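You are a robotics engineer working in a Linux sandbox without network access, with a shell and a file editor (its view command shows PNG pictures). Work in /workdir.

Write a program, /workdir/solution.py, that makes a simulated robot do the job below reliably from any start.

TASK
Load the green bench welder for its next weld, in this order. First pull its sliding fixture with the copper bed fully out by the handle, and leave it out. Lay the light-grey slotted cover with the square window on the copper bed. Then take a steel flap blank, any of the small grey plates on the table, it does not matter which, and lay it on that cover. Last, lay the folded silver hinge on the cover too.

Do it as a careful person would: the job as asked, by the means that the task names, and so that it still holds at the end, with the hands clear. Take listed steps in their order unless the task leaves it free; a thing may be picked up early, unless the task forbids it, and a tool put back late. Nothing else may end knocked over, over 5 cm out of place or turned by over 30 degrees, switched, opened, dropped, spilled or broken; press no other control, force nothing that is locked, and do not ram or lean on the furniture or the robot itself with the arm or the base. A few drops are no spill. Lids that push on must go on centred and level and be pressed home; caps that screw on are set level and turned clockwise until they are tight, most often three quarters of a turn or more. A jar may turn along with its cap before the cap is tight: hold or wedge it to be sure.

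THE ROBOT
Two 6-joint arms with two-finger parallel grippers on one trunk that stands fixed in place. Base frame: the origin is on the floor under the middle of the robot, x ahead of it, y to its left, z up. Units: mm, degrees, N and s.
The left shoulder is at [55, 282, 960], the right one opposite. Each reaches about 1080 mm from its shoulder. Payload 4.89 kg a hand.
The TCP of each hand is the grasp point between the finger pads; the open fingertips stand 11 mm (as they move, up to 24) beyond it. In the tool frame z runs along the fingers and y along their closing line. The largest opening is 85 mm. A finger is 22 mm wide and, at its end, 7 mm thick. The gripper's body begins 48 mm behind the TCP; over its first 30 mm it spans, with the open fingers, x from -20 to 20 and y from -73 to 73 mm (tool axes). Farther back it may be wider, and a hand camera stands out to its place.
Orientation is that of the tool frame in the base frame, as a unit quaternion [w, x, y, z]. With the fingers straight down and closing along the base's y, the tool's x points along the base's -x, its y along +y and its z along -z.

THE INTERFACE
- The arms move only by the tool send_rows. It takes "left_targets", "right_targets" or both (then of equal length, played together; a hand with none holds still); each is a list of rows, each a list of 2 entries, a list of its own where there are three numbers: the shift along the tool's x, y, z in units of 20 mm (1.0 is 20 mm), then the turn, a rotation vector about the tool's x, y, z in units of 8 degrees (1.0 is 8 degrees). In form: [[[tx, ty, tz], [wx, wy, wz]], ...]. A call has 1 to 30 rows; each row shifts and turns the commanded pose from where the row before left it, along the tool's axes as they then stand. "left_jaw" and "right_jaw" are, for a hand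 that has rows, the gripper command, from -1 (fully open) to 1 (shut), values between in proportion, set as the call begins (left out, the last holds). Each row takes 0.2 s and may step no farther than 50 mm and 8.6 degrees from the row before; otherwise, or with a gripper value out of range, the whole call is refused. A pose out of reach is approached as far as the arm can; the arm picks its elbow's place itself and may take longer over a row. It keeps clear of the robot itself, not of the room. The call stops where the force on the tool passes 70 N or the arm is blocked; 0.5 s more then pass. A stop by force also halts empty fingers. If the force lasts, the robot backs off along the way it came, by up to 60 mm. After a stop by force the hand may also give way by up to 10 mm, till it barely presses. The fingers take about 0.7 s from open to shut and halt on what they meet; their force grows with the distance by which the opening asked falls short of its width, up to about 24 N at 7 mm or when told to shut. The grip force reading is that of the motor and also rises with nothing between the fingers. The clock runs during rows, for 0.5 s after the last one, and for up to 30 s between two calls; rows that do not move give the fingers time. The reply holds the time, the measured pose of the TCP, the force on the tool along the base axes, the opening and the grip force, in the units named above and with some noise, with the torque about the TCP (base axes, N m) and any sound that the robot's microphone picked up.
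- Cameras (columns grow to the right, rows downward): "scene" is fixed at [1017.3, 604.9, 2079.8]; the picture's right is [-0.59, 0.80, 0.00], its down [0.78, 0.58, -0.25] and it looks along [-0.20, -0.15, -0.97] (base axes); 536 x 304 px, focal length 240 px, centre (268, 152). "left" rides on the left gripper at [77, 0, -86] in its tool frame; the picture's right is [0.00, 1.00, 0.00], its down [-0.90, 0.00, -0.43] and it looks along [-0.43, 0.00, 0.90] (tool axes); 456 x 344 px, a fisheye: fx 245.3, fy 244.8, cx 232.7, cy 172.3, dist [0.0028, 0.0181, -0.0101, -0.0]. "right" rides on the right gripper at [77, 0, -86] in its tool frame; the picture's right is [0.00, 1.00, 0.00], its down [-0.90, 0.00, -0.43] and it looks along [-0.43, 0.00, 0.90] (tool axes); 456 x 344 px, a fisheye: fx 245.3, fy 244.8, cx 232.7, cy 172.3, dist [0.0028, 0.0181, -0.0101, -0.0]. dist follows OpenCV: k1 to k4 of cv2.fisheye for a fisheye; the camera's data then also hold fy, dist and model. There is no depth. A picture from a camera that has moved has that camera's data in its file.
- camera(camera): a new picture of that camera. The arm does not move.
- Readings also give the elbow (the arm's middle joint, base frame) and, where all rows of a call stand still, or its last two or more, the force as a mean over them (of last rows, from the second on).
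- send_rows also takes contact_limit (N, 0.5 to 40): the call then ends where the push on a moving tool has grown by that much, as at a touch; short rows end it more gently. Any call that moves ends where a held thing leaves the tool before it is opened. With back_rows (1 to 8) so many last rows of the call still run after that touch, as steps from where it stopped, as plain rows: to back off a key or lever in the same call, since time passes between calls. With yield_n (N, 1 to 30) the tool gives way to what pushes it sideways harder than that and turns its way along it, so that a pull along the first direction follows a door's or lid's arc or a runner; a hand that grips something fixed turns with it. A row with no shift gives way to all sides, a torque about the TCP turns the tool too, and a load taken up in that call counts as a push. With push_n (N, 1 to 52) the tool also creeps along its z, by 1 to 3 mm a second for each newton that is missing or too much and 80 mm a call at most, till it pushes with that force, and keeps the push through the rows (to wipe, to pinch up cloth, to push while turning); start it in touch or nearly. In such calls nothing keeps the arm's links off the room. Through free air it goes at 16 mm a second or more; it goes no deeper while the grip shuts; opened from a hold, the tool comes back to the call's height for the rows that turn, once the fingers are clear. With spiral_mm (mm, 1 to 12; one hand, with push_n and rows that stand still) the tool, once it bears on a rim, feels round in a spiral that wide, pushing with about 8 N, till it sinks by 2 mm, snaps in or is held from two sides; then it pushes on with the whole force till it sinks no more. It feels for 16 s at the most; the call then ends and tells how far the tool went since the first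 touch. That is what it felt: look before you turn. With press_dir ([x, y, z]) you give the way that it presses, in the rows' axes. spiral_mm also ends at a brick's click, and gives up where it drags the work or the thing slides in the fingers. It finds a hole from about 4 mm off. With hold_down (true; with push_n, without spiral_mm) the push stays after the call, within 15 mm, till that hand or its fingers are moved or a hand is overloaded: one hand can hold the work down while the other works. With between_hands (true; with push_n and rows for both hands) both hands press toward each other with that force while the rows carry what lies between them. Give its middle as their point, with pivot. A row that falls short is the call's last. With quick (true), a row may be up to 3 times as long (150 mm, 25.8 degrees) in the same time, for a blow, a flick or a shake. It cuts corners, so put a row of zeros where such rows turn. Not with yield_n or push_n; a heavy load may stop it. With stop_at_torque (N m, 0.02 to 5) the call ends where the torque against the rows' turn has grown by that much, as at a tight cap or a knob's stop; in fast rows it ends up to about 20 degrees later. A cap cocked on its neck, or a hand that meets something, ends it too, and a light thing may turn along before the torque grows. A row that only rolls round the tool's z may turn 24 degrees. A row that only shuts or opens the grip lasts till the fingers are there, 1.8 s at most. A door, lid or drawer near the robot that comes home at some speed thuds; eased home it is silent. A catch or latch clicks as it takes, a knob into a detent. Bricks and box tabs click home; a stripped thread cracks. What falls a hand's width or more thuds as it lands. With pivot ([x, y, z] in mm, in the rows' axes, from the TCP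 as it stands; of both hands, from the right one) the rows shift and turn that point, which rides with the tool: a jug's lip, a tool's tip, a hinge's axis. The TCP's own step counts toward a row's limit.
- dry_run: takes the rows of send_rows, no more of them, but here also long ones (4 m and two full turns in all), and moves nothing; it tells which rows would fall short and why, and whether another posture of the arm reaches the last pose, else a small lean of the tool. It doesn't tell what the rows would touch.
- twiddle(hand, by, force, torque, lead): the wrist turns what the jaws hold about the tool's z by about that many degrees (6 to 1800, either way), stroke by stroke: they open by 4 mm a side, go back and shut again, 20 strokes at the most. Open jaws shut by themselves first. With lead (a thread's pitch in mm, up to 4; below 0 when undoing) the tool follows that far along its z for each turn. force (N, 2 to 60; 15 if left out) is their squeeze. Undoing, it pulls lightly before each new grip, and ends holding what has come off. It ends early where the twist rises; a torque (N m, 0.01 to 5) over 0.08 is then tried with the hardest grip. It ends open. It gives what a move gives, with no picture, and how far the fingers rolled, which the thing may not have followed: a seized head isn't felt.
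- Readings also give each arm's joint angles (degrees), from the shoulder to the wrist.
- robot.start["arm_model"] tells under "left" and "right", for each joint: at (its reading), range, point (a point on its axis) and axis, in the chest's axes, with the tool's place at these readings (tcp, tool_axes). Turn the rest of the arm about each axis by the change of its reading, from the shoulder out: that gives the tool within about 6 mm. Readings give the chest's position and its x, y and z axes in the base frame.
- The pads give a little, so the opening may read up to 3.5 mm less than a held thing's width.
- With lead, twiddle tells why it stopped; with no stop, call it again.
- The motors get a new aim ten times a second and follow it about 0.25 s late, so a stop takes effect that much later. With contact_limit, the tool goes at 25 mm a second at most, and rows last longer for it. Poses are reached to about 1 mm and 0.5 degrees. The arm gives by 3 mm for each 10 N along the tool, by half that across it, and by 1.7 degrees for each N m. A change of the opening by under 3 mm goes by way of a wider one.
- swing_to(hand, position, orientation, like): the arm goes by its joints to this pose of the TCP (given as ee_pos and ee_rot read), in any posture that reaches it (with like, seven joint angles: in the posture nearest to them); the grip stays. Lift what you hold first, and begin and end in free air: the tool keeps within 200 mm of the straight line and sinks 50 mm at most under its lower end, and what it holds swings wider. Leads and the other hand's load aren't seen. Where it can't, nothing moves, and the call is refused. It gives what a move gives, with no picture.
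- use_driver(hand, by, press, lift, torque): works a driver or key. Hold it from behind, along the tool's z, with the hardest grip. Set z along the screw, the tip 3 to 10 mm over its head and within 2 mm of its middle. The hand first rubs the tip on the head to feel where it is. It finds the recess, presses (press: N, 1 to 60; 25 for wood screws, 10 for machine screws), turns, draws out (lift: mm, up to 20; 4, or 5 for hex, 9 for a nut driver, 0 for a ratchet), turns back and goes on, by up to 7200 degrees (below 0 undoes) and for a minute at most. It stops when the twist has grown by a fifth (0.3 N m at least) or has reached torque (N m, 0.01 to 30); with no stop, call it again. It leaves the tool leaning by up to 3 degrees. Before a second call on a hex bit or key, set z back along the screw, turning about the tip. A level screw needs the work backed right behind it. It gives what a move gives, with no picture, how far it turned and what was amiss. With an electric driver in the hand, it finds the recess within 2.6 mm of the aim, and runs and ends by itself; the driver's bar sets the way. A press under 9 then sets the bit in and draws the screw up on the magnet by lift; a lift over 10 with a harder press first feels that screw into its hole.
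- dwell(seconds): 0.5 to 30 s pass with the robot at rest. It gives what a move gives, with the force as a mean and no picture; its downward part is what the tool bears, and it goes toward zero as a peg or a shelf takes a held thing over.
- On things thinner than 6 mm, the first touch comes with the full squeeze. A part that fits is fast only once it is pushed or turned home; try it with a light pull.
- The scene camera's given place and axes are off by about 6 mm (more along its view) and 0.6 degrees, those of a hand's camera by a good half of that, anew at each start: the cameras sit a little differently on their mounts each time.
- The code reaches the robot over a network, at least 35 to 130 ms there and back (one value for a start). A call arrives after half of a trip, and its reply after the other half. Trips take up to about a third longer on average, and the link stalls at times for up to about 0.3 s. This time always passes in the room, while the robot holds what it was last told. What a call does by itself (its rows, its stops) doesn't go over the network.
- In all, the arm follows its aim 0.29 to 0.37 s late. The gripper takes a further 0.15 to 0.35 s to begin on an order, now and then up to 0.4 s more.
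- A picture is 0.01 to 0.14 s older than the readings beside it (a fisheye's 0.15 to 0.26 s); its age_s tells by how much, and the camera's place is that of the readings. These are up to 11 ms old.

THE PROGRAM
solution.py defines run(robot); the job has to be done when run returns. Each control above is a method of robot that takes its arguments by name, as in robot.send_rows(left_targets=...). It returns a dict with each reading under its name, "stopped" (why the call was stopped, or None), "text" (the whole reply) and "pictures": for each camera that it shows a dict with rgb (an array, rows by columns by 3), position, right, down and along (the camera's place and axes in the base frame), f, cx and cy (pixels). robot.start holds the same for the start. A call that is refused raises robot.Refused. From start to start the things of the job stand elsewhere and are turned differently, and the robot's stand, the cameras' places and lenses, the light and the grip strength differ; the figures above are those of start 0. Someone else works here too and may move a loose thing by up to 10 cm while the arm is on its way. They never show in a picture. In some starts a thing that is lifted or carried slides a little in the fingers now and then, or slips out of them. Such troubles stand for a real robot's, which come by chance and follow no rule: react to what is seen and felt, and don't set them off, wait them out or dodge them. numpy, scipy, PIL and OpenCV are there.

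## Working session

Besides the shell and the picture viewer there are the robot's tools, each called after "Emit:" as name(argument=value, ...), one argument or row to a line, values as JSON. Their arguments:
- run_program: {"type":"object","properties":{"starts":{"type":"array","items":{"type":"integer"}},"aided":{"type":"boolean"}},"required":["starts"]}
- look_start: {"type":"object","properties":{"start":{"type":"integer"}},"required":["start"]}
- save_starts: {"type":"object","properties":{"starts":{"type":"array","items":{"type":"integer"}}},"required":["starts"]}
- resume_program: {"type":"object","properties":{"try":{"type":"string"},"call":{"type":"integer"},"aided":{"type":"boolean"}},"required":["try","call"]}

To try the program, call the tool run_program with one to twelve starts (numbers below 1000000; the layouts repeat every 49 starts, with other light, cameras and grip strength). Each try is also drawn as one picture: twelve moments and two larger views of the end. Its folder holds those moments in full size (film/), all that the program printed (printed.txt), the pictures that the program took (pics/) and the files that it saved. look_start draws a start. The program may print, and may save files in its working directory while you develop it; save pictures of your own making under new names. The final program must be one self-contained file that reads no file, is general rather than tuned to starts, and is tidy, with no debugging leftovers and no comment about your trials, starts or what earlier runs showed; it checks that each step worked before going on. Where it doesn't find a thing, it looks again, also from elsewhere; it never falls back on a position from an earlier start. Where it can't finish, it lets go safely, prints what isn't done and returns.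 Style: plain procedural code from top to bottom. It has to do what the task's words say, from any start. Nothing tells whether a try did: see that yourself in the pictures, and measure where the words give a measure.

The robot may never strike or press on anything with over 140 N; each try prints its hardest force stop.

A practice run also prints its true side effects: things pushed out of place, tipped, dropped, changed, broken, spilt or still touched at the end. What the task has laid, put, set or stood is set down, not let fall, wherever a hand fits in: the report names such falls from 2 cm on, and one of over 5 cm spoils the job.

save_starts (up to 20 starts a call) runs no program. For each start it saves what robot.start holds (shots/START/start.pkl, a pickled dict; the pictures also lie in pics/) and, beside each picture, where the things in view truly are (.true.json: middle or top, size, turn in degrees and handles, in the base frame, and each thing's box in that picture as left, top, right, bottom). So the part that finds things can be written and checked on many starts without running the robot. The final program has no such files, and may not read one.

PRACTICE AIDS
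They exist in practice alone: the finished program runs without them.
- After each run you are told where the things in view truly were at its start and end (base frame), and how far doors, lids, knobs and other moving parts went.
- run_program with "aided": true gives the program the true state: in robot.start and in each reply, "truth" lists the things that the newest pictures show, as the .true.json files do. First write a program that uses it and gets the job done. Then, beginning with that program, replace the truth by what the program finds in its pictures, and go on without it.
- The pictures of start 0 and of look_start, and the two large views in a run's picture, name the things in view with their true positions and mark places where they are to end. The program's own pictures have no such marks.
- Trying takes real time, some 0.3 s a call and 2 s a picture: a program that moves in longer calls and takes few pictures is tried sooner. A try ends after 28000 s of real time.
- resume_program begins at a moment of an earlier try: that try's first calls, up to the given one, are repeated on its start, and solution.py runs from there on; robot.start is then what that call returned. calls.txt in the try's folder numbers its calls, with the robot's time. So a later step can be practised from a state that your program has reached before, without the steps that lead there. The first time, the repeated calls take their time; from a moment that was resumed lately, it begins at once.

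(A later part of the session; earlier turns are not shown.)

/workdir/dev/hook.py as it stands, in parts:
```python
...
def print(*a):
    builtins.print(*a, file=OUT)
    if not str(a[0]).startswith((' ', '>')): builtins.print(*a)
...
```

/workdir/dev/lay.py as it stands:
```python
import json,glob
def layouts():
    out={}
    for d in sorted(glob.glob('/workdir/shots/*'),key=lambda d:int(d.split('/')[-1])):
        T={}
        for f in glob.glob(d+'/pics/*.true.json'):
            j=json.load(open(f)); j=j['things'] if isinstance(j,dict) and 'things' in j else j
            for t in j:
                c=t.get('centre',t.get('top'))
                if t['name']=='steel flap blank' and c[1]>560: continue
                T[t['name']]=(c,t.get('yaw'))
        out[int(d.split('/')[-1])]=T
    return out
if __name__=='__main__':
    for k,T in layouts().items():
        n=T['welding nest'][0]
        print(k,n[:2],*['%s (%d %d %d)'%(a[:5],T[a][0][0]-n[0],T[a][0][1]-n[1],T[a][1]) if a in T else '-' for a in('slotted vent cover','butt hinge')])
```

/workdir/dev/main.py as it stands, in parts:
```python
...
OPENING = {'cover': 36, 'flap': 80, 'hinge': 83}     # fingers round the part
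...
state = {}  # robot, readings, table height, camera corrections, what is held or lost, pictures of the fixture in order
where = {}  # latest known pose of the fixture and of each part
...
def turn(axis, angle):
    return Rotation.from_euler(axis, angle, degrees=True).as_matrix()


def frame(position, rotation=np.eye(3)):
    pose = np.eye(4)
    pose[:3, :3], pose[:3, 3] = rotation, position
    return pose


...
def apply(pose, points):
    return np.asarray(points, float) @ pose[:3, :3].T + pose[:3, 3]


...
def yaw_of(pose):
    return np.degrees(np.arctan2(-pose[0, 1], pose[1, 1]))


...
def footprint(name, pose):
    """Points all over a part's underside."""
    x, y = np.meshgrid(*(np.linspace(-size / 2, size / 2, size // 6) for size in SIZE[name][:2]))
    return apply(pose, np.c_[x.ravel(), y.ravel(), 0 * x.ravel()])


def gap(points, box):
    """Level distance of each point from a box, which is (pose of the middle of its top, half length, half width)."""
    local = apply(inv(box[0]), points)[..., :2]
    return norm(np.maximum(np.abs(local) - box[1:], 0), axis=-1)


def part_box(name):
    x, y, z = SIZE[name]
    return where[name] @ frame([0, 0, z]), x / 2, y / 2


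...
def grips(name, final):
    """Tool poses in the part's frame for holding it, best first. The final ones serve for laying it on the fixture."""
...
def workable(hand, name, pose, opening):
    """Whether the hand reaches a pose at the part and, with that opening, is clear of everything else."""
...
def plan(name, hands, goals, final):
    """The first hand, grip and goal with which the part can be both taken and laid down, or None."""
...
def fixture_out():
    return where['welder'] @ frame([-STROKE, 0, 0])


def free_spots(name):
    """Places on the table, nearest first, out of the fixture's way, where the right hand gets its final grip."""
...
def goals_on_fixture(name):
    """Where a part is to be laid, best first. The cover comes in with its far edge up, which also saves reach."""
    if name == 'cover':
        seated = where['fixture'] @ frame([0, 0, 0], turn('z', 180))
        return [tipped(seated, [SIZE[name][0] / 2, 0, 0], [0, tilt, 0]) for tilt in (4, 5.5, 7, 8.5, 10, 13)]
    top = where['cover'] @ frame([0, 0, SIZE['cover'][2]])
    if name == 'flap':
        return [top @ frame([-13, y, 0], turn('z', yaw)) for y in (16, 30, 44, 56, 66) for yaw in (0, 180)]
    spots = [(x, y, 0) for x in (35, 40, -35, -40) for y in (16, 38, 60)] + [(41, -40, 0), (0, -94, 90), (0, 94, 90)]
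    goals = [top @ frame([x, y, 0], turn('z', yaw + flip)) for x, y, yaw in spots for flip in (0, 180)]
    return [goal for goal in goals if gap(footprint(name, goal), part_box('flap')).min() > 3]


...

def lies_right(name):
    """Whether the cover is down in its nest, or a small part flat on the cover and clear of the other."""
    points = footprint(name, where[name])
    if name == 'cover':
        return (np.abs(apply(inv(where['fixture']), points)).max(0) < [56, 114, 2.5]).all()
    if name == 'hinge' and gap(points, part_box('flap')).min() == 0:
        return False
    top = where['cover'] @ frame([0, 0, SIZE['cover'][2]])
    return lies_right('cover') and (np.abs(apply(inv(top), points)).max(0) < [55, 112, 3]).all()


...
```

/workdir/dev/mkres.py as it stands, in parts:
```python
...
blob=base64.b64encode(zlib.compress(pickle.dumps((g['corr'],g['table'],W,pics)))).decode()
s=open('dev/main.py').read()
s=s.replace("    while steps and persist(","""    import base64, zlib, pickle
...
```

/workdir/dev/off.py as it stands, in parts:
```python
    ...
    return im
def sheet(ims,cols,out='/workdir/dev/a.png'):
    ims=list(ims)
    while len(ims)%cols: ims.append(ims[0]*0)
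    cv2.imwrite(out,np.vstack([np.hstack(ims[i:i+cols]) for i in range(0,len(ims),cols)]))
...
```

View /workdir/runs/029_start38/film.png

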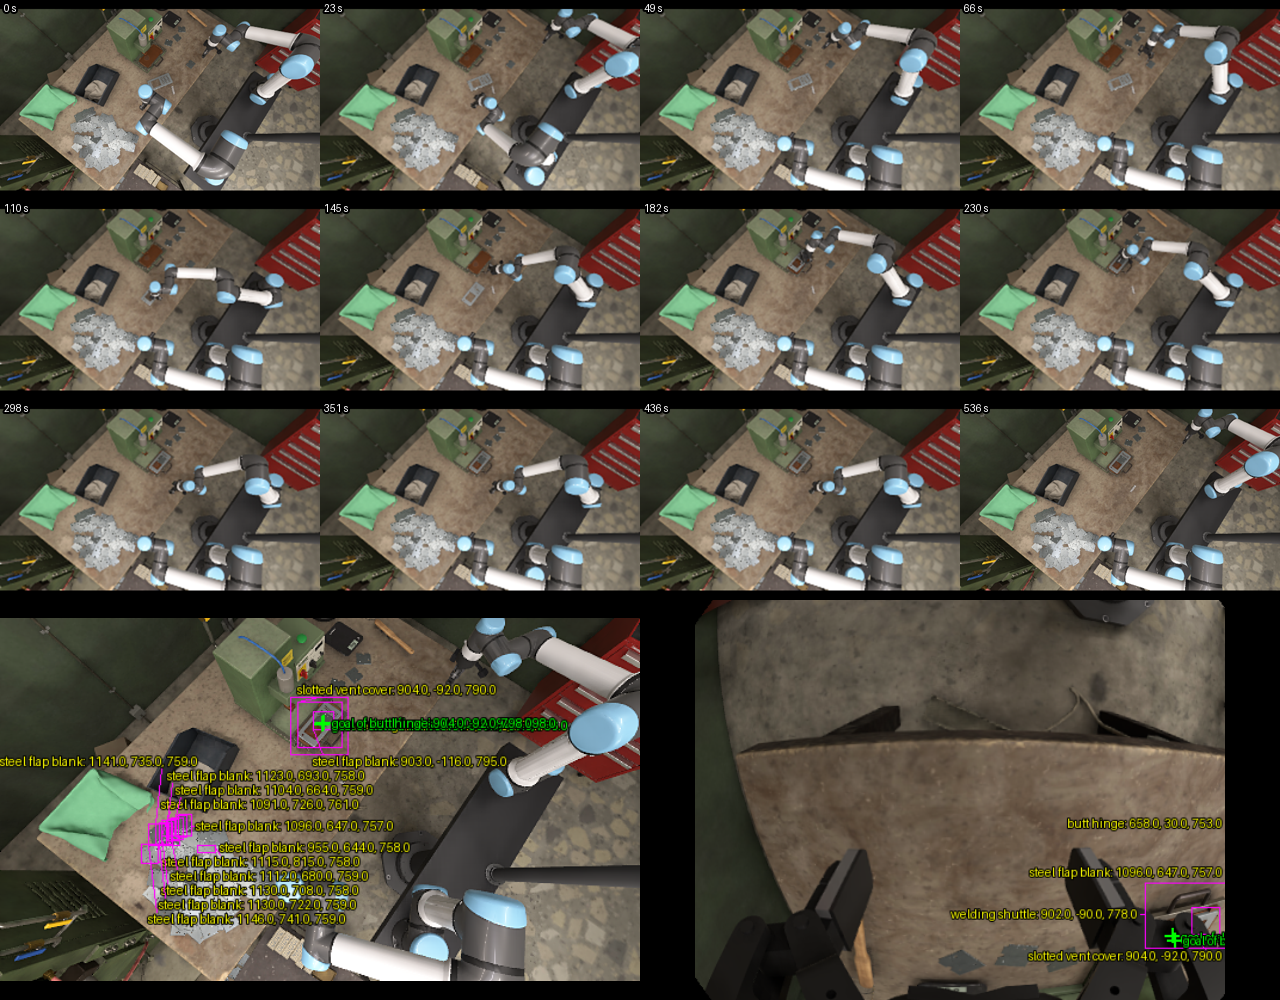

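```bash
cd /workdir && ls runs/029_start38 runs/029_start38/pics | head -100; sed -n 90,200p runs/029_start38/calls.txt | cut -c1-160; cat dev/vw.py; cat dev/t27.py
```

```text
runs/029_start38:
calls.txt
film
film.png
pics
printed.txt
solution.py

runs/029_start38/pics:
000_left.json
000_left.png
000_right.json
000_right.png
000_scene.json
000_scene.png
003_left.json
003_left.png
006_left.json
006_left.png
008_left.json
008_left.png
011_left.json
011_left.png
013_left.json
013_left.png
016_left.json
016_left.png
018_left.json
018_left.png
021_left.json
021_left.png
023_left.json
023_left.png
026_left.json
026_left.png
028_left.json
028_left.png
032_right.json
032_right.png
035_right.json
035_right.png
037_right.json
037_right.png
040_right.json
040_right.png
042_right.json
042_right.png
045_right.json
045_right.png
047_right.json
047_right.png
050_right.json
050_right.png
052_right.json
052_right.png
055_right.json
055_right.png
057_right.json
057_right.png
060_right.json
060_right.png
062_right.json
062_right.png
065_right.json
065_right.png
067_right.json
067_right.png
074_right.json
074_right.png
077_right.json
077_right.png
081_right.json
081_right.png
100_right.json
100_right.png
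102_right.json
102_right.png
104_right.json
104_right.png
107_right.json
107_right.png
116_right.json
116_right.png
119_right.json
119_right.png
121_right.json
121_right.png
131_right.json
131_right.png
134_right.json
134_right.png
136_right.json
136_right.png
138_right.json
138_right.png
147_right.json
147_right.png
154_right.json
154_right.png
156_right.json
90 169.7 s send_rows
91 171.0 s send_rows
92 172.9 s send_rows
93 174.6 s send_rows
94 174.7 s camera
95 182.2 s send_rows
96 182.2 s camera
97 185.0 s send_rows
98 185.1 s camera
99 189.3 s send_rows
100 191.3 s send_rows
101 192.6 s send_rows
102 193.8 s send_rows
103 195.4 s send_rows
104 197.1 s send_rows
105 198.8 s send_rows
106 202.5 s send_rows
107 202.6 s camera
108 206.1 s send_rows
109 206.2 s camera
110 211.1 s send_rows
111 211.1 s camera
112 212.4 s send_rows
113 212.5 s camera
114 213.7 s send_rows
115 214.8 s send_rows
116 216.1 s send_rows
117 218.6 s send_rows
118 219.9 s send_rows
119 222.1 s send_rows
120 224.2 s send_rows
121 224.2 s camera
122 228.7 s send_rows
123 230.2 s send_rows
124 231.9 s send_rows
125 233.6 s send_rows
126 235.3 s send_rows
127 235.4 s camera
128 238.9 s send_rows
129 238.9 s camera
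130 243.7 s send_rows
131 243.8 s camera
132 246.7 s send_rows
133 246.7 s camera
134 267.1 s send_rows
135 267.1 s camera
136 270.6 s send_rows
137 270.7 s camera
138 274.7 s send_rows
139 274.7 s camera
140 276.1 s send_rows
141 276.1 s camera
142 277.3 s send_rows
143 279.7 s send_rows
144 281.1 s send_rows
145 283.0 s send_rows
146 284.9 s send_rows
147 284.9 s camera
148 288.9 s send_rows
149 288.9 s camera
150 290.3 s send_rows
151 290.3 s camera
152 292.4 s send_rows
153 294.1 s send_rows
154 295.8 s send_rows
155 297.1 s send_rows
156 297.1 s camera
157 298.5 s send_rows
158 298.5 s camera
159 299.7 s send_rows
160 300.8 s send_rows
161 303.5 s send_rows
162 304.8 s send_rows
163 306.7 s send_rows
164 308.6 s send_rows
165 308.7 s camera
166 310.2 s send_rows
167 310.3 s camera
168 311.6 s send_rows
169 311.7 s camera
170 313.5 s send_rows
171 315.2 s send_rows
172 316.9 s send_rows
173 318.2 s send_rows
174 318.2 s camera
175 319.6 s send_rows
176 319.6 s camera
177 320.8 s send_rows
178 323.3 s send_rows
179 324.6 s send_rows
180 326.7 s send_rows
181 328.6 s send_rows
182 328.7 s camera
183 330.2 s send_rows
184 330.3 s camera
185 331.6 s send_rows
186 332.7 s send_rows
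187 332.8 s camera
188 334.7 s send_rows
189 336.4 s send_rows
190 338.1 s send_rows
191 339.4 s send_rows
192 339.4 s camera
193 340.8 s send_rows
194 340.8 s camera
195 341.9 s send_rows
196 344.4 s send_rows
197 345.7 s send_rows
198 347.6 s send_rows
199 349.6 s send_rows
200 349.6 s camera
from off import *
# usage: run:call[:k] ...  shows the fits made at that call
ims=[]
for a in sys.argv[1:]:
    d,*ns=a.split(':'); g=load_log('runs/'+d)
    for n in ns:
        for i,e in enumerate(g['LOG']):
            if e['call']==int(n):
                it=[(c['name'],c['pose']) for c in g['CALLS'] if i in c['ids']]
                ims.append(overlay(g['pics'][i],it,1.5,'%s #%s %s'%(d,n,e['tag'])))
sheet(ims,3)
from off import *
from lay import layouts
from multiprocessing import Pool
import collections
def sim(case):
    n,P=case
    state.update(table=750.,chest=np.array([0,0,960.]),lost=set(),held=None); where.clear()
    where['welder']=where['fixture']=frame([*n,786])
    for k,(x,y,a) in P.items(): where[k]=frame([n[0]+x,n[1]+y,750],turn('z',a))
    log=[]
    def mv(name,hand,grip,goal):
        log.append(name[0]+hand[0].upper())
        state['reply']={}
        T=raised(where[name]@grip,16); M.tool=lambda h:T
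        def fol(h,poses,opening=None):
            m=min(arm(h,p)[0] for p in poses); r=max(abs(arm(h,p)[1]) for p in poses)
            if m<0 or r>170: log.append('!route%.0f/%.0f'%(m,r))
        M.follow=fol; carry(hand,name,grip,goal)
        where[name]=levelled(goal,786 if name=='cover' and goal[2,3]>770 else goal[2,3]); return True
    M.move_part=mv
    M.travel=lambda h,p,o: log.append('drag'+h[0]); M.feel=lambda *a: True; M.play=lambda *a: None; M.follow=lambda *a: None; M.tool=lambda h: frame([600,0,900],DOWN)
    M.seek=lambda name: state['lost'].discard(name)
    try:
        for _ in range(6):
            if clear_the_way(): break
        else: return case,log,'clear'
        where['fixture']=fixture_out(); log.append('|')
        for name in SIZE:
            for _ in range(6):
                way=plan(name,['right'],goals_on_fixture(name),True)
                if way: mv(name,*way); break
                set_aside(name)
            else: return case,log,'loop '+name
    except Trouble as e: return case,log,str(e)
    return case,log,None
def valid(n,P,m):
    B={k:(frame([x,y,0],turn('z',a)),SIZE[k][0]/2,SIZE[k][1]/2) for k,(x,y,a) in P.items()}
    for k in P:
        f=footprint(k,B[k][0])
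        if f[:,0].min()<-480 or f[:,0].max()>-120: return False
        if any(gap(f,B[j]).min()<m for j in P if j!=k): return False
    return True
if __name__=='__main__':
    cases=[]
    for k,T in layouts().items():
        n=T['welding nest'][0][:2]; g=lambda a:(T[a][0][0]-n[0],T[a][0][1]-n[1],T[a][1])
        cases.append((n,{'cover':g('slotted vent cover'),'flap':(-340,-180,0),'hinge':g('butt hinge') if 'butt hinge' in T else (-284,71,78)}))
    rng=np.random.default_rng(0); N=int(sys.argv[1])
    while len(cases)<35+2*N:
        n=[rng.choice([1010,1060,1110]),rng.choice([-90,-40,10])]
        P={'cover':(rng.uniform(-420,-220),rng.uniform(130,510),rng.uniform(-180,180)),'flap':(-340,-180,0),'hinge':(rng.uniform(-455,-220),rng.uniform(-150,250),rng.uniform(-180,180))}
        if not valid(n,P,30): continue
        if len(cases)>=35+N:
            k=rng.choice(list(P)); a=rng.uniform(0,7); r=rng.uniform(40,100); x,y,w=P[k]; P[k]=(x+r*np.cos(a),y+r*np.sin(a),w+rng.uniform(-30,30))
            if not valid(n,P,10): continue
        cases.append((n,P))
    R=Pool(8).map(sim,cases,1)
    for nm,S in (('known',R[:35]),('random',R[35:35+N]),('moved',R[35+N:])):
        print(nm,'fail',sum(r[2] is not None for r in S),'of',len(S),collections.Counter(' '.join(r[1]) for r in S if r[2] is None).most_common(14))
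        for (n,P),log,e in [r for r in S if r[2] or '!' in ''.join(r[1])][:8]: print('   ',np.array(n),{k[0]:np.round(v).astype(int).tolist() for k,v in P.items()},log,e)
```

```bash
cd /workdir && cat dev/off.py | head -60; cat > dev/ends.py <<'E'
# usage: ends.py RUNNO : the last two close-ups of each try of a run
import sys,glob,cv2,numpy as np
ims=[]
for d in sorted(glob.glob('runs/%s_start*'%sys.argv[1]),key=lambda s:int(s.split('start')[1])):
    ps=sorted(glob.glob(d+'/pics/*_right.png'),key=lambda s:int(s.split('/')[-1].split('_')[0]))
    im=cv2.imread(ps[-2]); im=cv2.resize(im[10:230,90:390],None,fx=1.4,fy=1.4,interpolation=cv2.INTER_CUBIC)
    cv2.putText(im,d.split('/')[1]+' '+ps[-2].split('/')[-1],(4,16),0,0.5,(0,255,255),1); ims.append(im)
while len(ims)%4: ims.append(ims[0]*0)
cv2.imwrite('dev/a.png',np.vstack([np.hstack(ims[i:i+4]) for i in range(0,len(ims),4)]))
E
python3 dev/ends.py 029; ls runs/029_start37/pics | tail -8
cat > dev/t40.py <<'E'
from off import *
state.update(table=750.,chest=np.array([0,0,960.]),lost=set(),held=None); where.clear()
where['welder']=frame([1010,-90,786]); where['fixture']=fixture_out()
where['cover']=frame([904,-92,786],turn('z',180)); where['flap']=frame([903,-116,794],turn('z',1)); where['hinge']=frame([658,30,750])
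G=goals_on_fixture('hinge'); print(len(G),[np.round(g[:2,3]).tolist()+[round(yaw_of(g))] for g in G])
print(plan('hinge',['right'],G,True))
E
python3 dev/t40.py
```

```text
import sys,pickle,time; sys.path.insert(0,'/workdir/dev')
import main as M
from main import *
np.set_printoptions(precision=2, suppress=True, linewidth=170)
def L(f): return pickle.load(open(f,'rb'))
class Fake:
    def camera(s,camera): return {'pictures':{camera:s.shot}}
def mk(shot,hand,T,w):
    f=Fake(); f.shot=shot; q=Rotation.from_matrix(T[:3,:3]).as_quat()
    state.update(robot=f,reply={hand+'_ee_pos':T[:3,3],hand+'_ee_rot':[q[3],*q[:3]],hand+'_grip_width':w},chest=np.array([0,0,960.]))
    p=picture(hand); p['rgb']=shot['rgb']; return p
def desc(p): return 'None' if p is None else '%s yaw %.2f tilt %s' % (p[:3, 3], yaw_of(p), np.degrees(np.arcsin(p[2, :2])))
def overlay(p,items=(),sc=2,text=''):
    im=p['rgb'][...,::-1].copy(); im[p['clear']==0]=im[p['clear']==0]*0.7+np.array([60,0,0])
    im=cv2.resize(im,None,fx=sc,fy=sc,interpolation=cv2.INTER_CUBIC)
    for n,T in items:
        if T is None: continue
        for u in project(p,apply(T,EDGES[n][:,:3])):
            u=(u+0.5)*sc-0.5
            if 0<=u[0]<im.shape[1]-1 and 0<=u[1]<im.shape[0]-1: im[int(round(u[1])),int(round(u[0]))]=(0,255,0)
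            if sc>=2 and 0<=u[0]<im.shape[1]-2 and 0<=u[1]<im.shape[0]-1: im[int(round(u[1])),int(round(u[0]))+1]=(0,255,0)
    cv2.putText(im,text,(5,15),0,0.5,(0,255,255),1)
    return im
def sheet(ims,cols,out='/workdir/dev/a.png'):
    ims=list(ims)
    while len(ims)%cols: ims.append(ims[0]*0)
    cv2.imwrite(out,np.vstack([np.hstack(ims[i:i+cols]) for i in range(0,len(ims),cols)]))
def load_log(d):
    g=L(d+'/log.pkl'); state['correction']=g['corr']; state['table']=g['table']
    g['pics']=[mk(a['shot'],a['hand'],a['tool'],a['width']) for a in g['LOG']]
    return g
206_right.json
206_right.png
208_right.json
208_right.png
210_right.json
210_right.png
213_right.json
213_right.png
4 [[904.0, 2.0, -90], [904.0, 2.0, 90], [904.0, -186.0, -90], [904.0, -186.0, 90]]
None
```

View /workdir/dev/a.png

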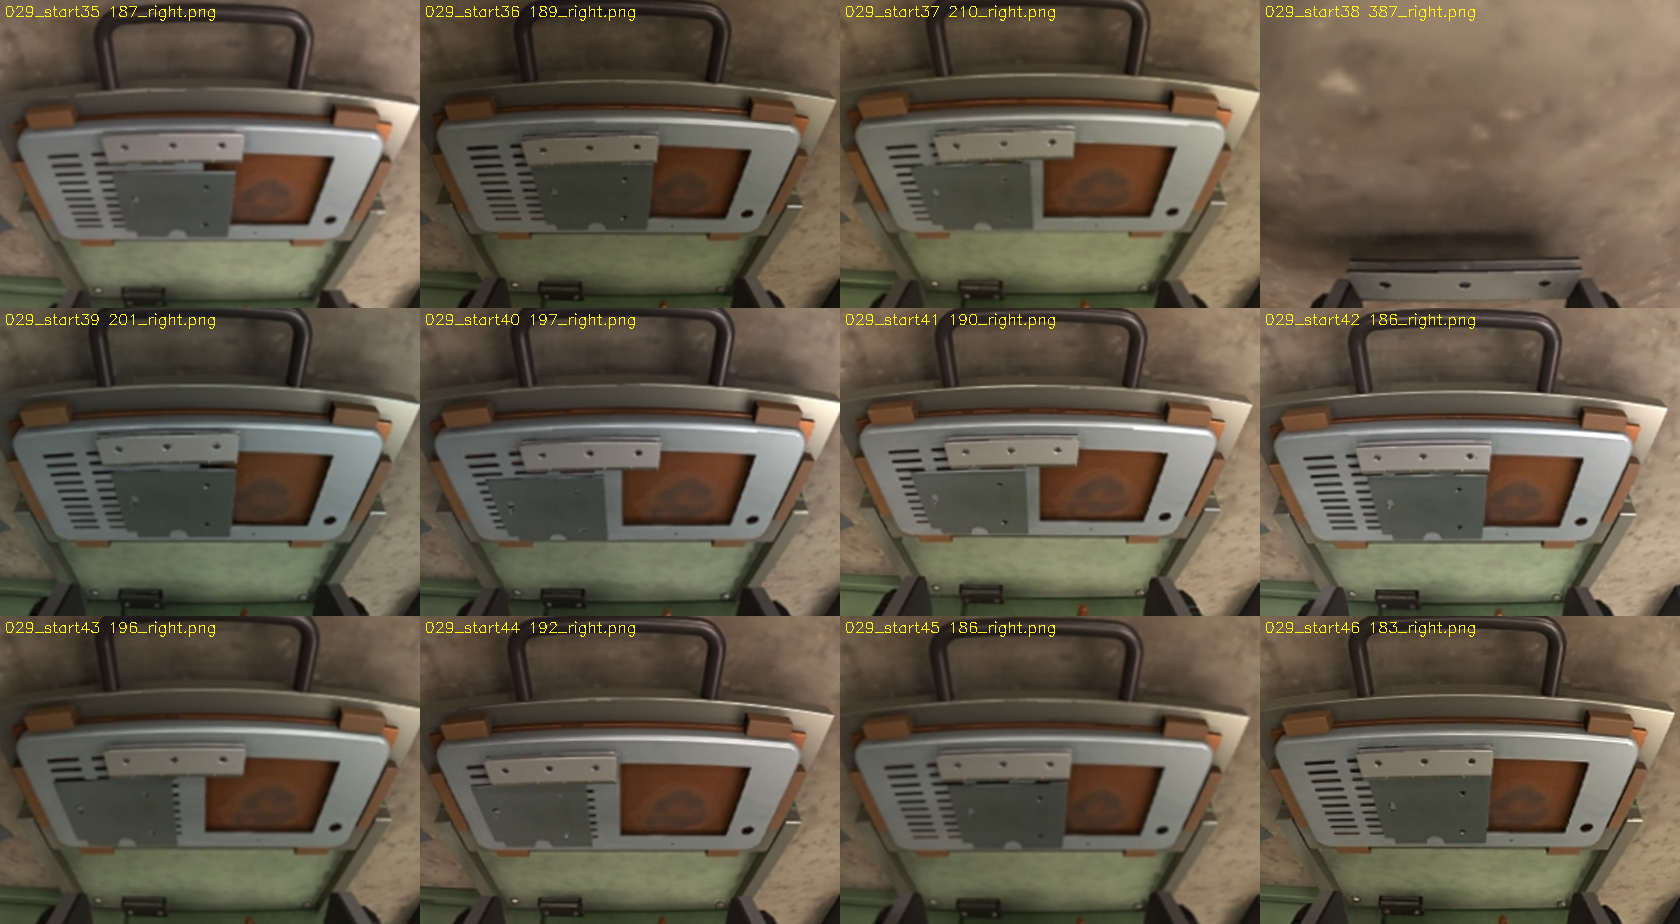

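```bash
cd /workdir && cp dev/main.py dev/main_v4.py && python3 - <<'E'
s=open('dev/main.py').read()
a=s.index("    spots = [(x, y, 0) for x in (35, 40, -35, -40)")
b=s.index("    return [goal for goal in goals if gap(footprint(name, goal)")
s=s[:a]+"""    spots = [*product((35, 40, -35, -40), (16, 38, 60)), *product((41, -41), (-40, -62))]
    goals = [top @ frame([x, y, 0], turn('z', yaw)) for x, y in spots for yaw in (0, 180)]
"""+s[b:]
s=s.replace('''def lies_right(name):
    """Whether the cover is down in its nest, or a small part flat on the cover and clear of the other."""
    points = footprint(name, where[name])
    if name == 'cover':
        return (np.abs(apply(inv(where['fixture']), points)).max(0) < [56, 114, 2.5]).all()
    if name == 'hinge' and gap(points, part_box('flap')).min() == 0:
        return False
''','''def room_for_hinge():
    """Whether the hinge lies on the cover already, or the flap blank leaves a place where the hand can lay it."""
    return lies_right('hinge') or any(workable('right', 'hinge', goal @ grip, OPENING['hinge'])
                                      for goal in goals_on_fixture('hinge') for grip in grips('hinge', True))


def lies_right(name):
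    """Whether the cover is down in its nest, or a small part flat on the cover and out of the other's way."""
    points = footprint(name, where[name])
    if name == 'cover':
        return (np.abs(apply(inv(where['fixture']), points)).max(0) < [56, 114, 2.5]).all()
    if name == 'hinge' and gap(points, part_box('flap')).min() == 0:
        return False
    if name == 'flap' and not room_for_hinge():
        return False
''')
open('dev/main.py','w').write(s)
E
diff dev/main_v4.py dev/main.py
cat > dev/t41.py <<'E'
from off import *
from multiprocessing import Pool
import collections
def sim(seed):
    rng=np.random.default_rng(seed)
    state.update(table=750.,chest=np.array([0,0,960.]),lost=set(),held=None); where.clear()
    n=[rng.choice([1010,1060,1110]),rng.choice([-90,-40,10])]
    where['welder']=frame([*n,786]); where['fixture']=fixture_out()
    where['cover']=where['fixture']@frame([-1,-1,0],turn('z',180))
    where['hinge']=frame([n[0]-350,n[1]+100,750])
    while True:
        f=(rng.uniform(-22,22),rng.uniform(-75,75),rng.normal(0,15)+rng.choice([0,180]) if seed%2 else rng.uniform(-180,180))
        where['flap']=where['cover']@frame([f[0],f[1],8],turn('z',f[2]))
        if (np.abs(apply(inv(where['cover']),footprint('flap',where['flap']))).max(0)[:2]<[55,112]).all(): break
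    res=''
    if not lies_right('flap'):
        way=plan('flap',['right'],goals_on_fixture('flap'),True)
        if way is None:
            way=plan('flap',['right','left'],free_spots('flap'),False)
            return n,f,'aside' if way else 'drag'
        where['flap']=way[2]; res='relaid '
        if not lies_right('flap'): return n,f,'still no room'
    way=plan('hinge',['right'],goals_on_fixture('hinge'),True)
    if way is None: return n,f,res+'no hinge plan'
    return n,f,res+str((inv(where['cover'])@way[2])[:2,3].round().astype(int))
if __name__=='__main__':
    R=Pool(8).map(sim,range(800),4)
    for k in (1,0):
        print(collections.Counter(r[2] for r in R[k::2]).most_common())
    for r in R[1::2]:
        if '[' not in r[2]: print(np.array(r[0]),np.round(r[1]),r[2])
E
time python3 dev/t41.py | head -60
```

```text
751,752c751,752
<     spots = [(x, y, 0) for x in (35, 40, -35, -40) for y in (16, 38, 60)] + [(41, -40, 0), (0, -94, 90), (0, 94, 90)]
<     goals = [top @ frame([x, y, 0], turn('z', yaw + flip)) for x, y, yaw in spots for flip in (0, 180)]
---
>     spots = [*product((35, 40, -35, -40), (16, 38, 60)), *product((41, -41), (-40, -62))]
>     goals = [top @ frame([x, y, 0], turn('z', yaw)) for x, y in spots for yaw in (0, 180)]
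973a974,979
> def room_for_hinge():
>     """Whether the hinge lies on the cover already, or the flap blank leaves a place where the hand can lay it."""
>     return lies_right('hinge') or any(workable('right', 'hinge', goal @ grip, OPENING['hinge'])
>                                       for goal in goals_on_fixture('hinge') for grip in grips('hinge', True))
> 
> 
975c981
<     """Whether the cover is down in its nest, or a small part flat on the cover and clear of the other."""
---
>     """Whether the cover is down in its nest, or a small part flat on the cover and out of the other's way."""
979a986,987
>         return False
>     if name == 'flap' and not room_for_hinge():
[('[ 41 -40]', 76), ('[35 38]', 72), ('[35 16]', 54), ('[35 60]', 50), ('[ 41 -62]', 39), ('[40 16]', 36), ('relaid [35 16]', 19), ('[-35  60]', 14), ('[40 60]', 8), ('[-35  16]', 8), ('relaid [35 38]', 7), ('[-40  60]', 5), ('[-40  38]', 4), ('aside', 4), ('[-41 -62]', 3), ('[-40  16]', 1)]
[('[ 41 -40]', 113), ('[35 38]', 67), ('[35 60]', 56), ('[ 41 -62]', 47), ('[35 16]', 42), ('[40 60]', 18), ('[-35  60]', 9), ('relaid [35 16]', 8), ('[-35  16]', 8), ('drag', 7), ('[-41 -62]', 6), ('[40 16]', 5), ('relaid [35 38]', 4), ('[-40  60]', 4), ('[-40  38]', 2), ('[-41 -40]', 2), ('aside', 1), ('[-40  16]', 1)]
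[1110   10] [  4.  -8. 149.] aside
[1110   10] [  6. -12. 176.] aside
[1110   10] [  4. -13. 180.] aside
[1110   10] [  4.  -2. -18.] aside
real	0m4.496s
user	0m8.618s
sys	0m0.094s
```

```bash
cd /workdir && cat dev/hook.py; cat dev/drops2.py; cat dev/t33.py
```

```text
# ======== development hooks ========
import pickle, time
np.set_printoptions(precision=2, suppress=True, linewidth=170)
MOVES = []; LOG = []; TRUE = {}; TAG = ['']
NM = {'slotted vent cover': 'cover', 'steel flap blank': 'flap', 'butt hinge': 'hinge', 'welding nest': 'fixture'}
def _desc(p):
    return 'None' if p is None else '%s yaw %.2f tilt %s' % (p[:3, 3], yaw_of(p), np.degrees(np.arcsin(p[2, :2])))
class _Robot:
    def __init__(s, r): s.r = r; s.start = r.start; s.Refused = r.Refused; s.n = 0
    def camera(s, **k):
        s.n += 1
        r = s.r.camera(**k); s.last = r; s.truth = {}
        for t in r.get('truth', []):
            c = t.get('centre', t.get('top'))
            if t['name'] in NM and not (t['name'] == 'steel flap blank' and c[1] > 560): s.truth[NM[t['name']]] = t
        return r
    def send_rows(s, **k):
        s.n += 1
        r = s.r.send_rows(**k); h = 'left' if 'left_targets' in k else 'right'
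        MOVES.append(dict(n=s.n, tag=TAG[-1], hand=h, args=k, reply={a: b for a, b in r.items() if a.startswith(h) or a in ('stopped', 'time_s')}))
        if r['stopped'] or (len(k[h + '_targets']) > 2 and all(x == STILL for x in k[h + '_targets'])):
            print('   #%d' % s.n, h, 'stop:', 'TOUCH' if 'as much as was asked' in str(r['stopped']) else r['stopped'], 'p', r[h + '_ee_pos'], 'F', r[h + '_force'], 'w', r[h + '_grip_width'], 'g', r[h + '_grasp_force'])
        return r
_picture = picture
def picture(hand):
    p = _picture(hand); R = state['robot']
    p['id'] = len(LOG)
    LOG.append(dict(tag=TAG[-1], call=R.n, shot=R.last['pictures'][hand], hand=hand, truth=R.truth, tool=tool(hand), width=reading(hand, 'grip_width'),
                    corr=state['correction'][hand], table=state['table'], where=dict(where)))
    return p
CALLS = []
def _wrap(fn, show):
    f = globals()[fn]
    def g(*a, **k):
        TAG.append(fn + ':' + ','.join(x for x in a if isinstance(x, str))); t = time.process_time()
        try:
            if show is None: print('>', TAG[-1], '#%d t=%.0f' % (state['robot'].n, state['reply']['time_s']))
            r = f(*a, **k)
        finally: tag = TAG.pop()
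        if show: show(tag, a, r, time.process_time() - t)
        return r
    globals()[fn] = g
def _true(name, pics):
    t = ([LOG[p['id']]['truth'][name] for p in pics if name in LOG[p['id']]['truth']] or [None])[-1]
    return '' if not t else 'TRUE %s %s %s' % (t.get('centre', t.get('top')), t.get('yaw'), t.get('tilt', ''))
def _confirm(tag, a, r, dt):
    m, p = max(FITS, key=lambda f: f[0]); del FITS[:]
    CALLS.append(dict(tag=TAG[:], name=a[0], ids=[p['id'] for p in a[1]], pose=p, ok=r is not None))
    print('  fit', a[0], '#%d' % state['robot'].n, _desc(p), 'OK' if r is not None else 'NO', 'match %.2f' % m, _true(a[0], a[1]))
FITS = []
_wrap('confirm', _confirm)
_wrap('search', lambda tag, a, r, dt: FITS.append((r[0], a[2])) if tuple(a[3]) == (2, 2) else None)
_wrap('solve_mount', lambda tag, a, r, dt: print('  mount', a[0], r, state['correction'][a[0]][:3, 3], rotvec(state['correction'][a[0]]), '%.2f' % state['table'], 'cpu %.1f' % dt))
_wrap('plan', lambda tag, a, r, dt: print('  plan', a[0], a[1], r and (r[0], 'grip', r[1][:3, 3], r[1][:3, 2], 'goal', _desc(r[2]))))
for _f in ('calibrate', 'survey', 'seek', 'take', 'carry', 'line_up', 'seat_cover', 'spot_at_fixture', 'drag', 'set_aside', 'pull_fixture', 'view_fixture', 'load'):
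    _wrap(_f, None)
_run = run
import io, builtins
OUT = io.StringIO()
def print(*a):
    builtins.print(*a, file=OUT)
    if not str(a[0]).startswith((' ', '>')): builtins.print(*a)
def run(robot):
    try: _run(_Robot(robot))
    finally:
        pickle.dump(dict(MOVES=MOVES, LOG=LOG, CALLS=CALLS, corr=state['correction'], table=state['table']), open('log.pkl', 'wb'))
        open('trace.txt', 'w').write(OUT.getvalue())
        print('end', state['robot'].n, 'calls', state['reply']['time_s'], 's')


# ======== induced drops over the fixture ========
DROPS = {'cover': 3, 'flap': 1, 'hinge': 1}
_follow = follow
def follow(hand, poses, opening=None):
    global RNG
    if TAG[-1].startswith('carry') and DROPS[state['held'][1]]:
        _, name, grip = state['held']
        if 'RNG' not in globals(): RNG = np.random.default_rng(int(state['table'] * 1e4) % 100000)
        F = where['fixture']
        if (poses[-1] @ inv(grip))[2, 3] > F[2, 3]:
            dense = [q for a, b in zip([tool(hand)] + poses, poses) for q in path(hand, a, b, 4)]
            DROPS[name] -= 1
            end = poses[-1][:2, 3]; back = RNG.choice([0, RNG.uniform(0, 30), RNG.uniform(30, 110)]) if name == 'cover' else RNG.uniform(0, 110)
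            k = max(i for i, q in enumerate(dense) if norm(q[:2, 3] - end) >= back or i == 0)
            p = dense[k]; j = int(np.argmin([norm(q[:3, 3] - p[:3, 3]) for q in poses]))
            p = tipped(p @ inv(grip), [43, -10, 0] if name == 'cover' else [0, 0, 0], RNG.normal(0, 1, 3) * [4, 0, 2]) @ grip
            _follow(hand, poses[:max(j - 1, 0)] + path(hand, poses[max(j - 2, 0)], p, 20))
            print('DROP', name, apply(inv(F), (p @ inv(grip))[:3, 3]))
            send(hand, [STILL] * 2, HELD[name] + 7)
            send(hand, [STILL] * 2, SQUEEZE[name])
            _follow(hand, path(hand, tool(hand), dense[min(len(dense) - 1, k + 4)], 20))
            raise Trouble('induced drop')
    return _follow(hand, poses, opening)
_seek = seek
def seek(name):
    n = len(LOG)
    try: _seek(name)
    finally:
        t = [e['truth'][name] for e in LOG[n:] if name in e['truth']][-1:]
        print('SEEK', name, len(LOG) - n, 'pics', _desc(inv(where['fixture']) @ where[name]), 'TRUE', [(apply(inv(where['fixture']), x['centre']), x.get('yaw'), x.get('tilt')) for x in t])
from off import *
import glob
for d in sorted(sum([glob.glob('runs/%s_*'%a) for a in sys.argv[1:]],[])):
    g=L(d+'/log.pkl'); T={}
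    for e in g['LOG'][-4:]: T.update(e['truth'])
    n=np.array(T['fixture']['top']); t=open(d+'/trace.txt').read()
    F=max(norm(m['reply'][m['hand']+'_force']) for m in g['MOVES'])
    ms=[float(l.split('match ')[1][:5]) for l in t.splitlines() if ' OK match' in l and 'fit flap' in l]
    print(d[5:],' '.join('%s %s t%s'%(k[0],(np.array(T[k]['centre'])-n).astype(int).tolist(),T[k].get('tilt')) for k in SIZE if k in T).replace(', ',' '),'| takes',[t.count(h+','+k+' #') //1 for k in SIZE for h in ('take:right',)],'L',t.count('take:left'),'pulls',t.count('> pull'),'NO',t.count(' NO match'),'Fmax %.0f'%F,'flapmin',min(ms))
```

```bash
cd /workdir && cat > dev/misplace.py <<'E'


# ======== the flap is first laid in an awkward place ========
PLACES = [(1, 24, 0), (2, 2, 0), (13, 22, 0), (0, 6, 12), (3, 52, -8), (5, 8, -15)]
_move_part = move_part
def move_part(name, hand, grip, goal):
    if name == 'flap' and goal[2, 3] > 780 and PLACES:
        x, y, a = PLACES[int(state['table'] * 1e4) % len(PLACES)]; del PLACES[:]
        flip = 180 * (abs(yaw_of(inv(where['cover']) @ goal)) > 90)
        goal = where['cover'] @ frame([x, y, 8], turn('z', a + flip))
        for g in grips('flap', True):
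            if workable(hand, name, goal @ g, 80) and workable(hand, name, where[name] @ g, 80): grip = g; break
        print('MISPLACE', x, y, a)
    return _move_part(name, hand, grip, goal)
E
cat dev/main.py dev/hook.py dev/misplace.py > solution.py && python3 -c "import ast;ast.parse(open('solution.py').read());print('ok')"
```

```text
ok
```

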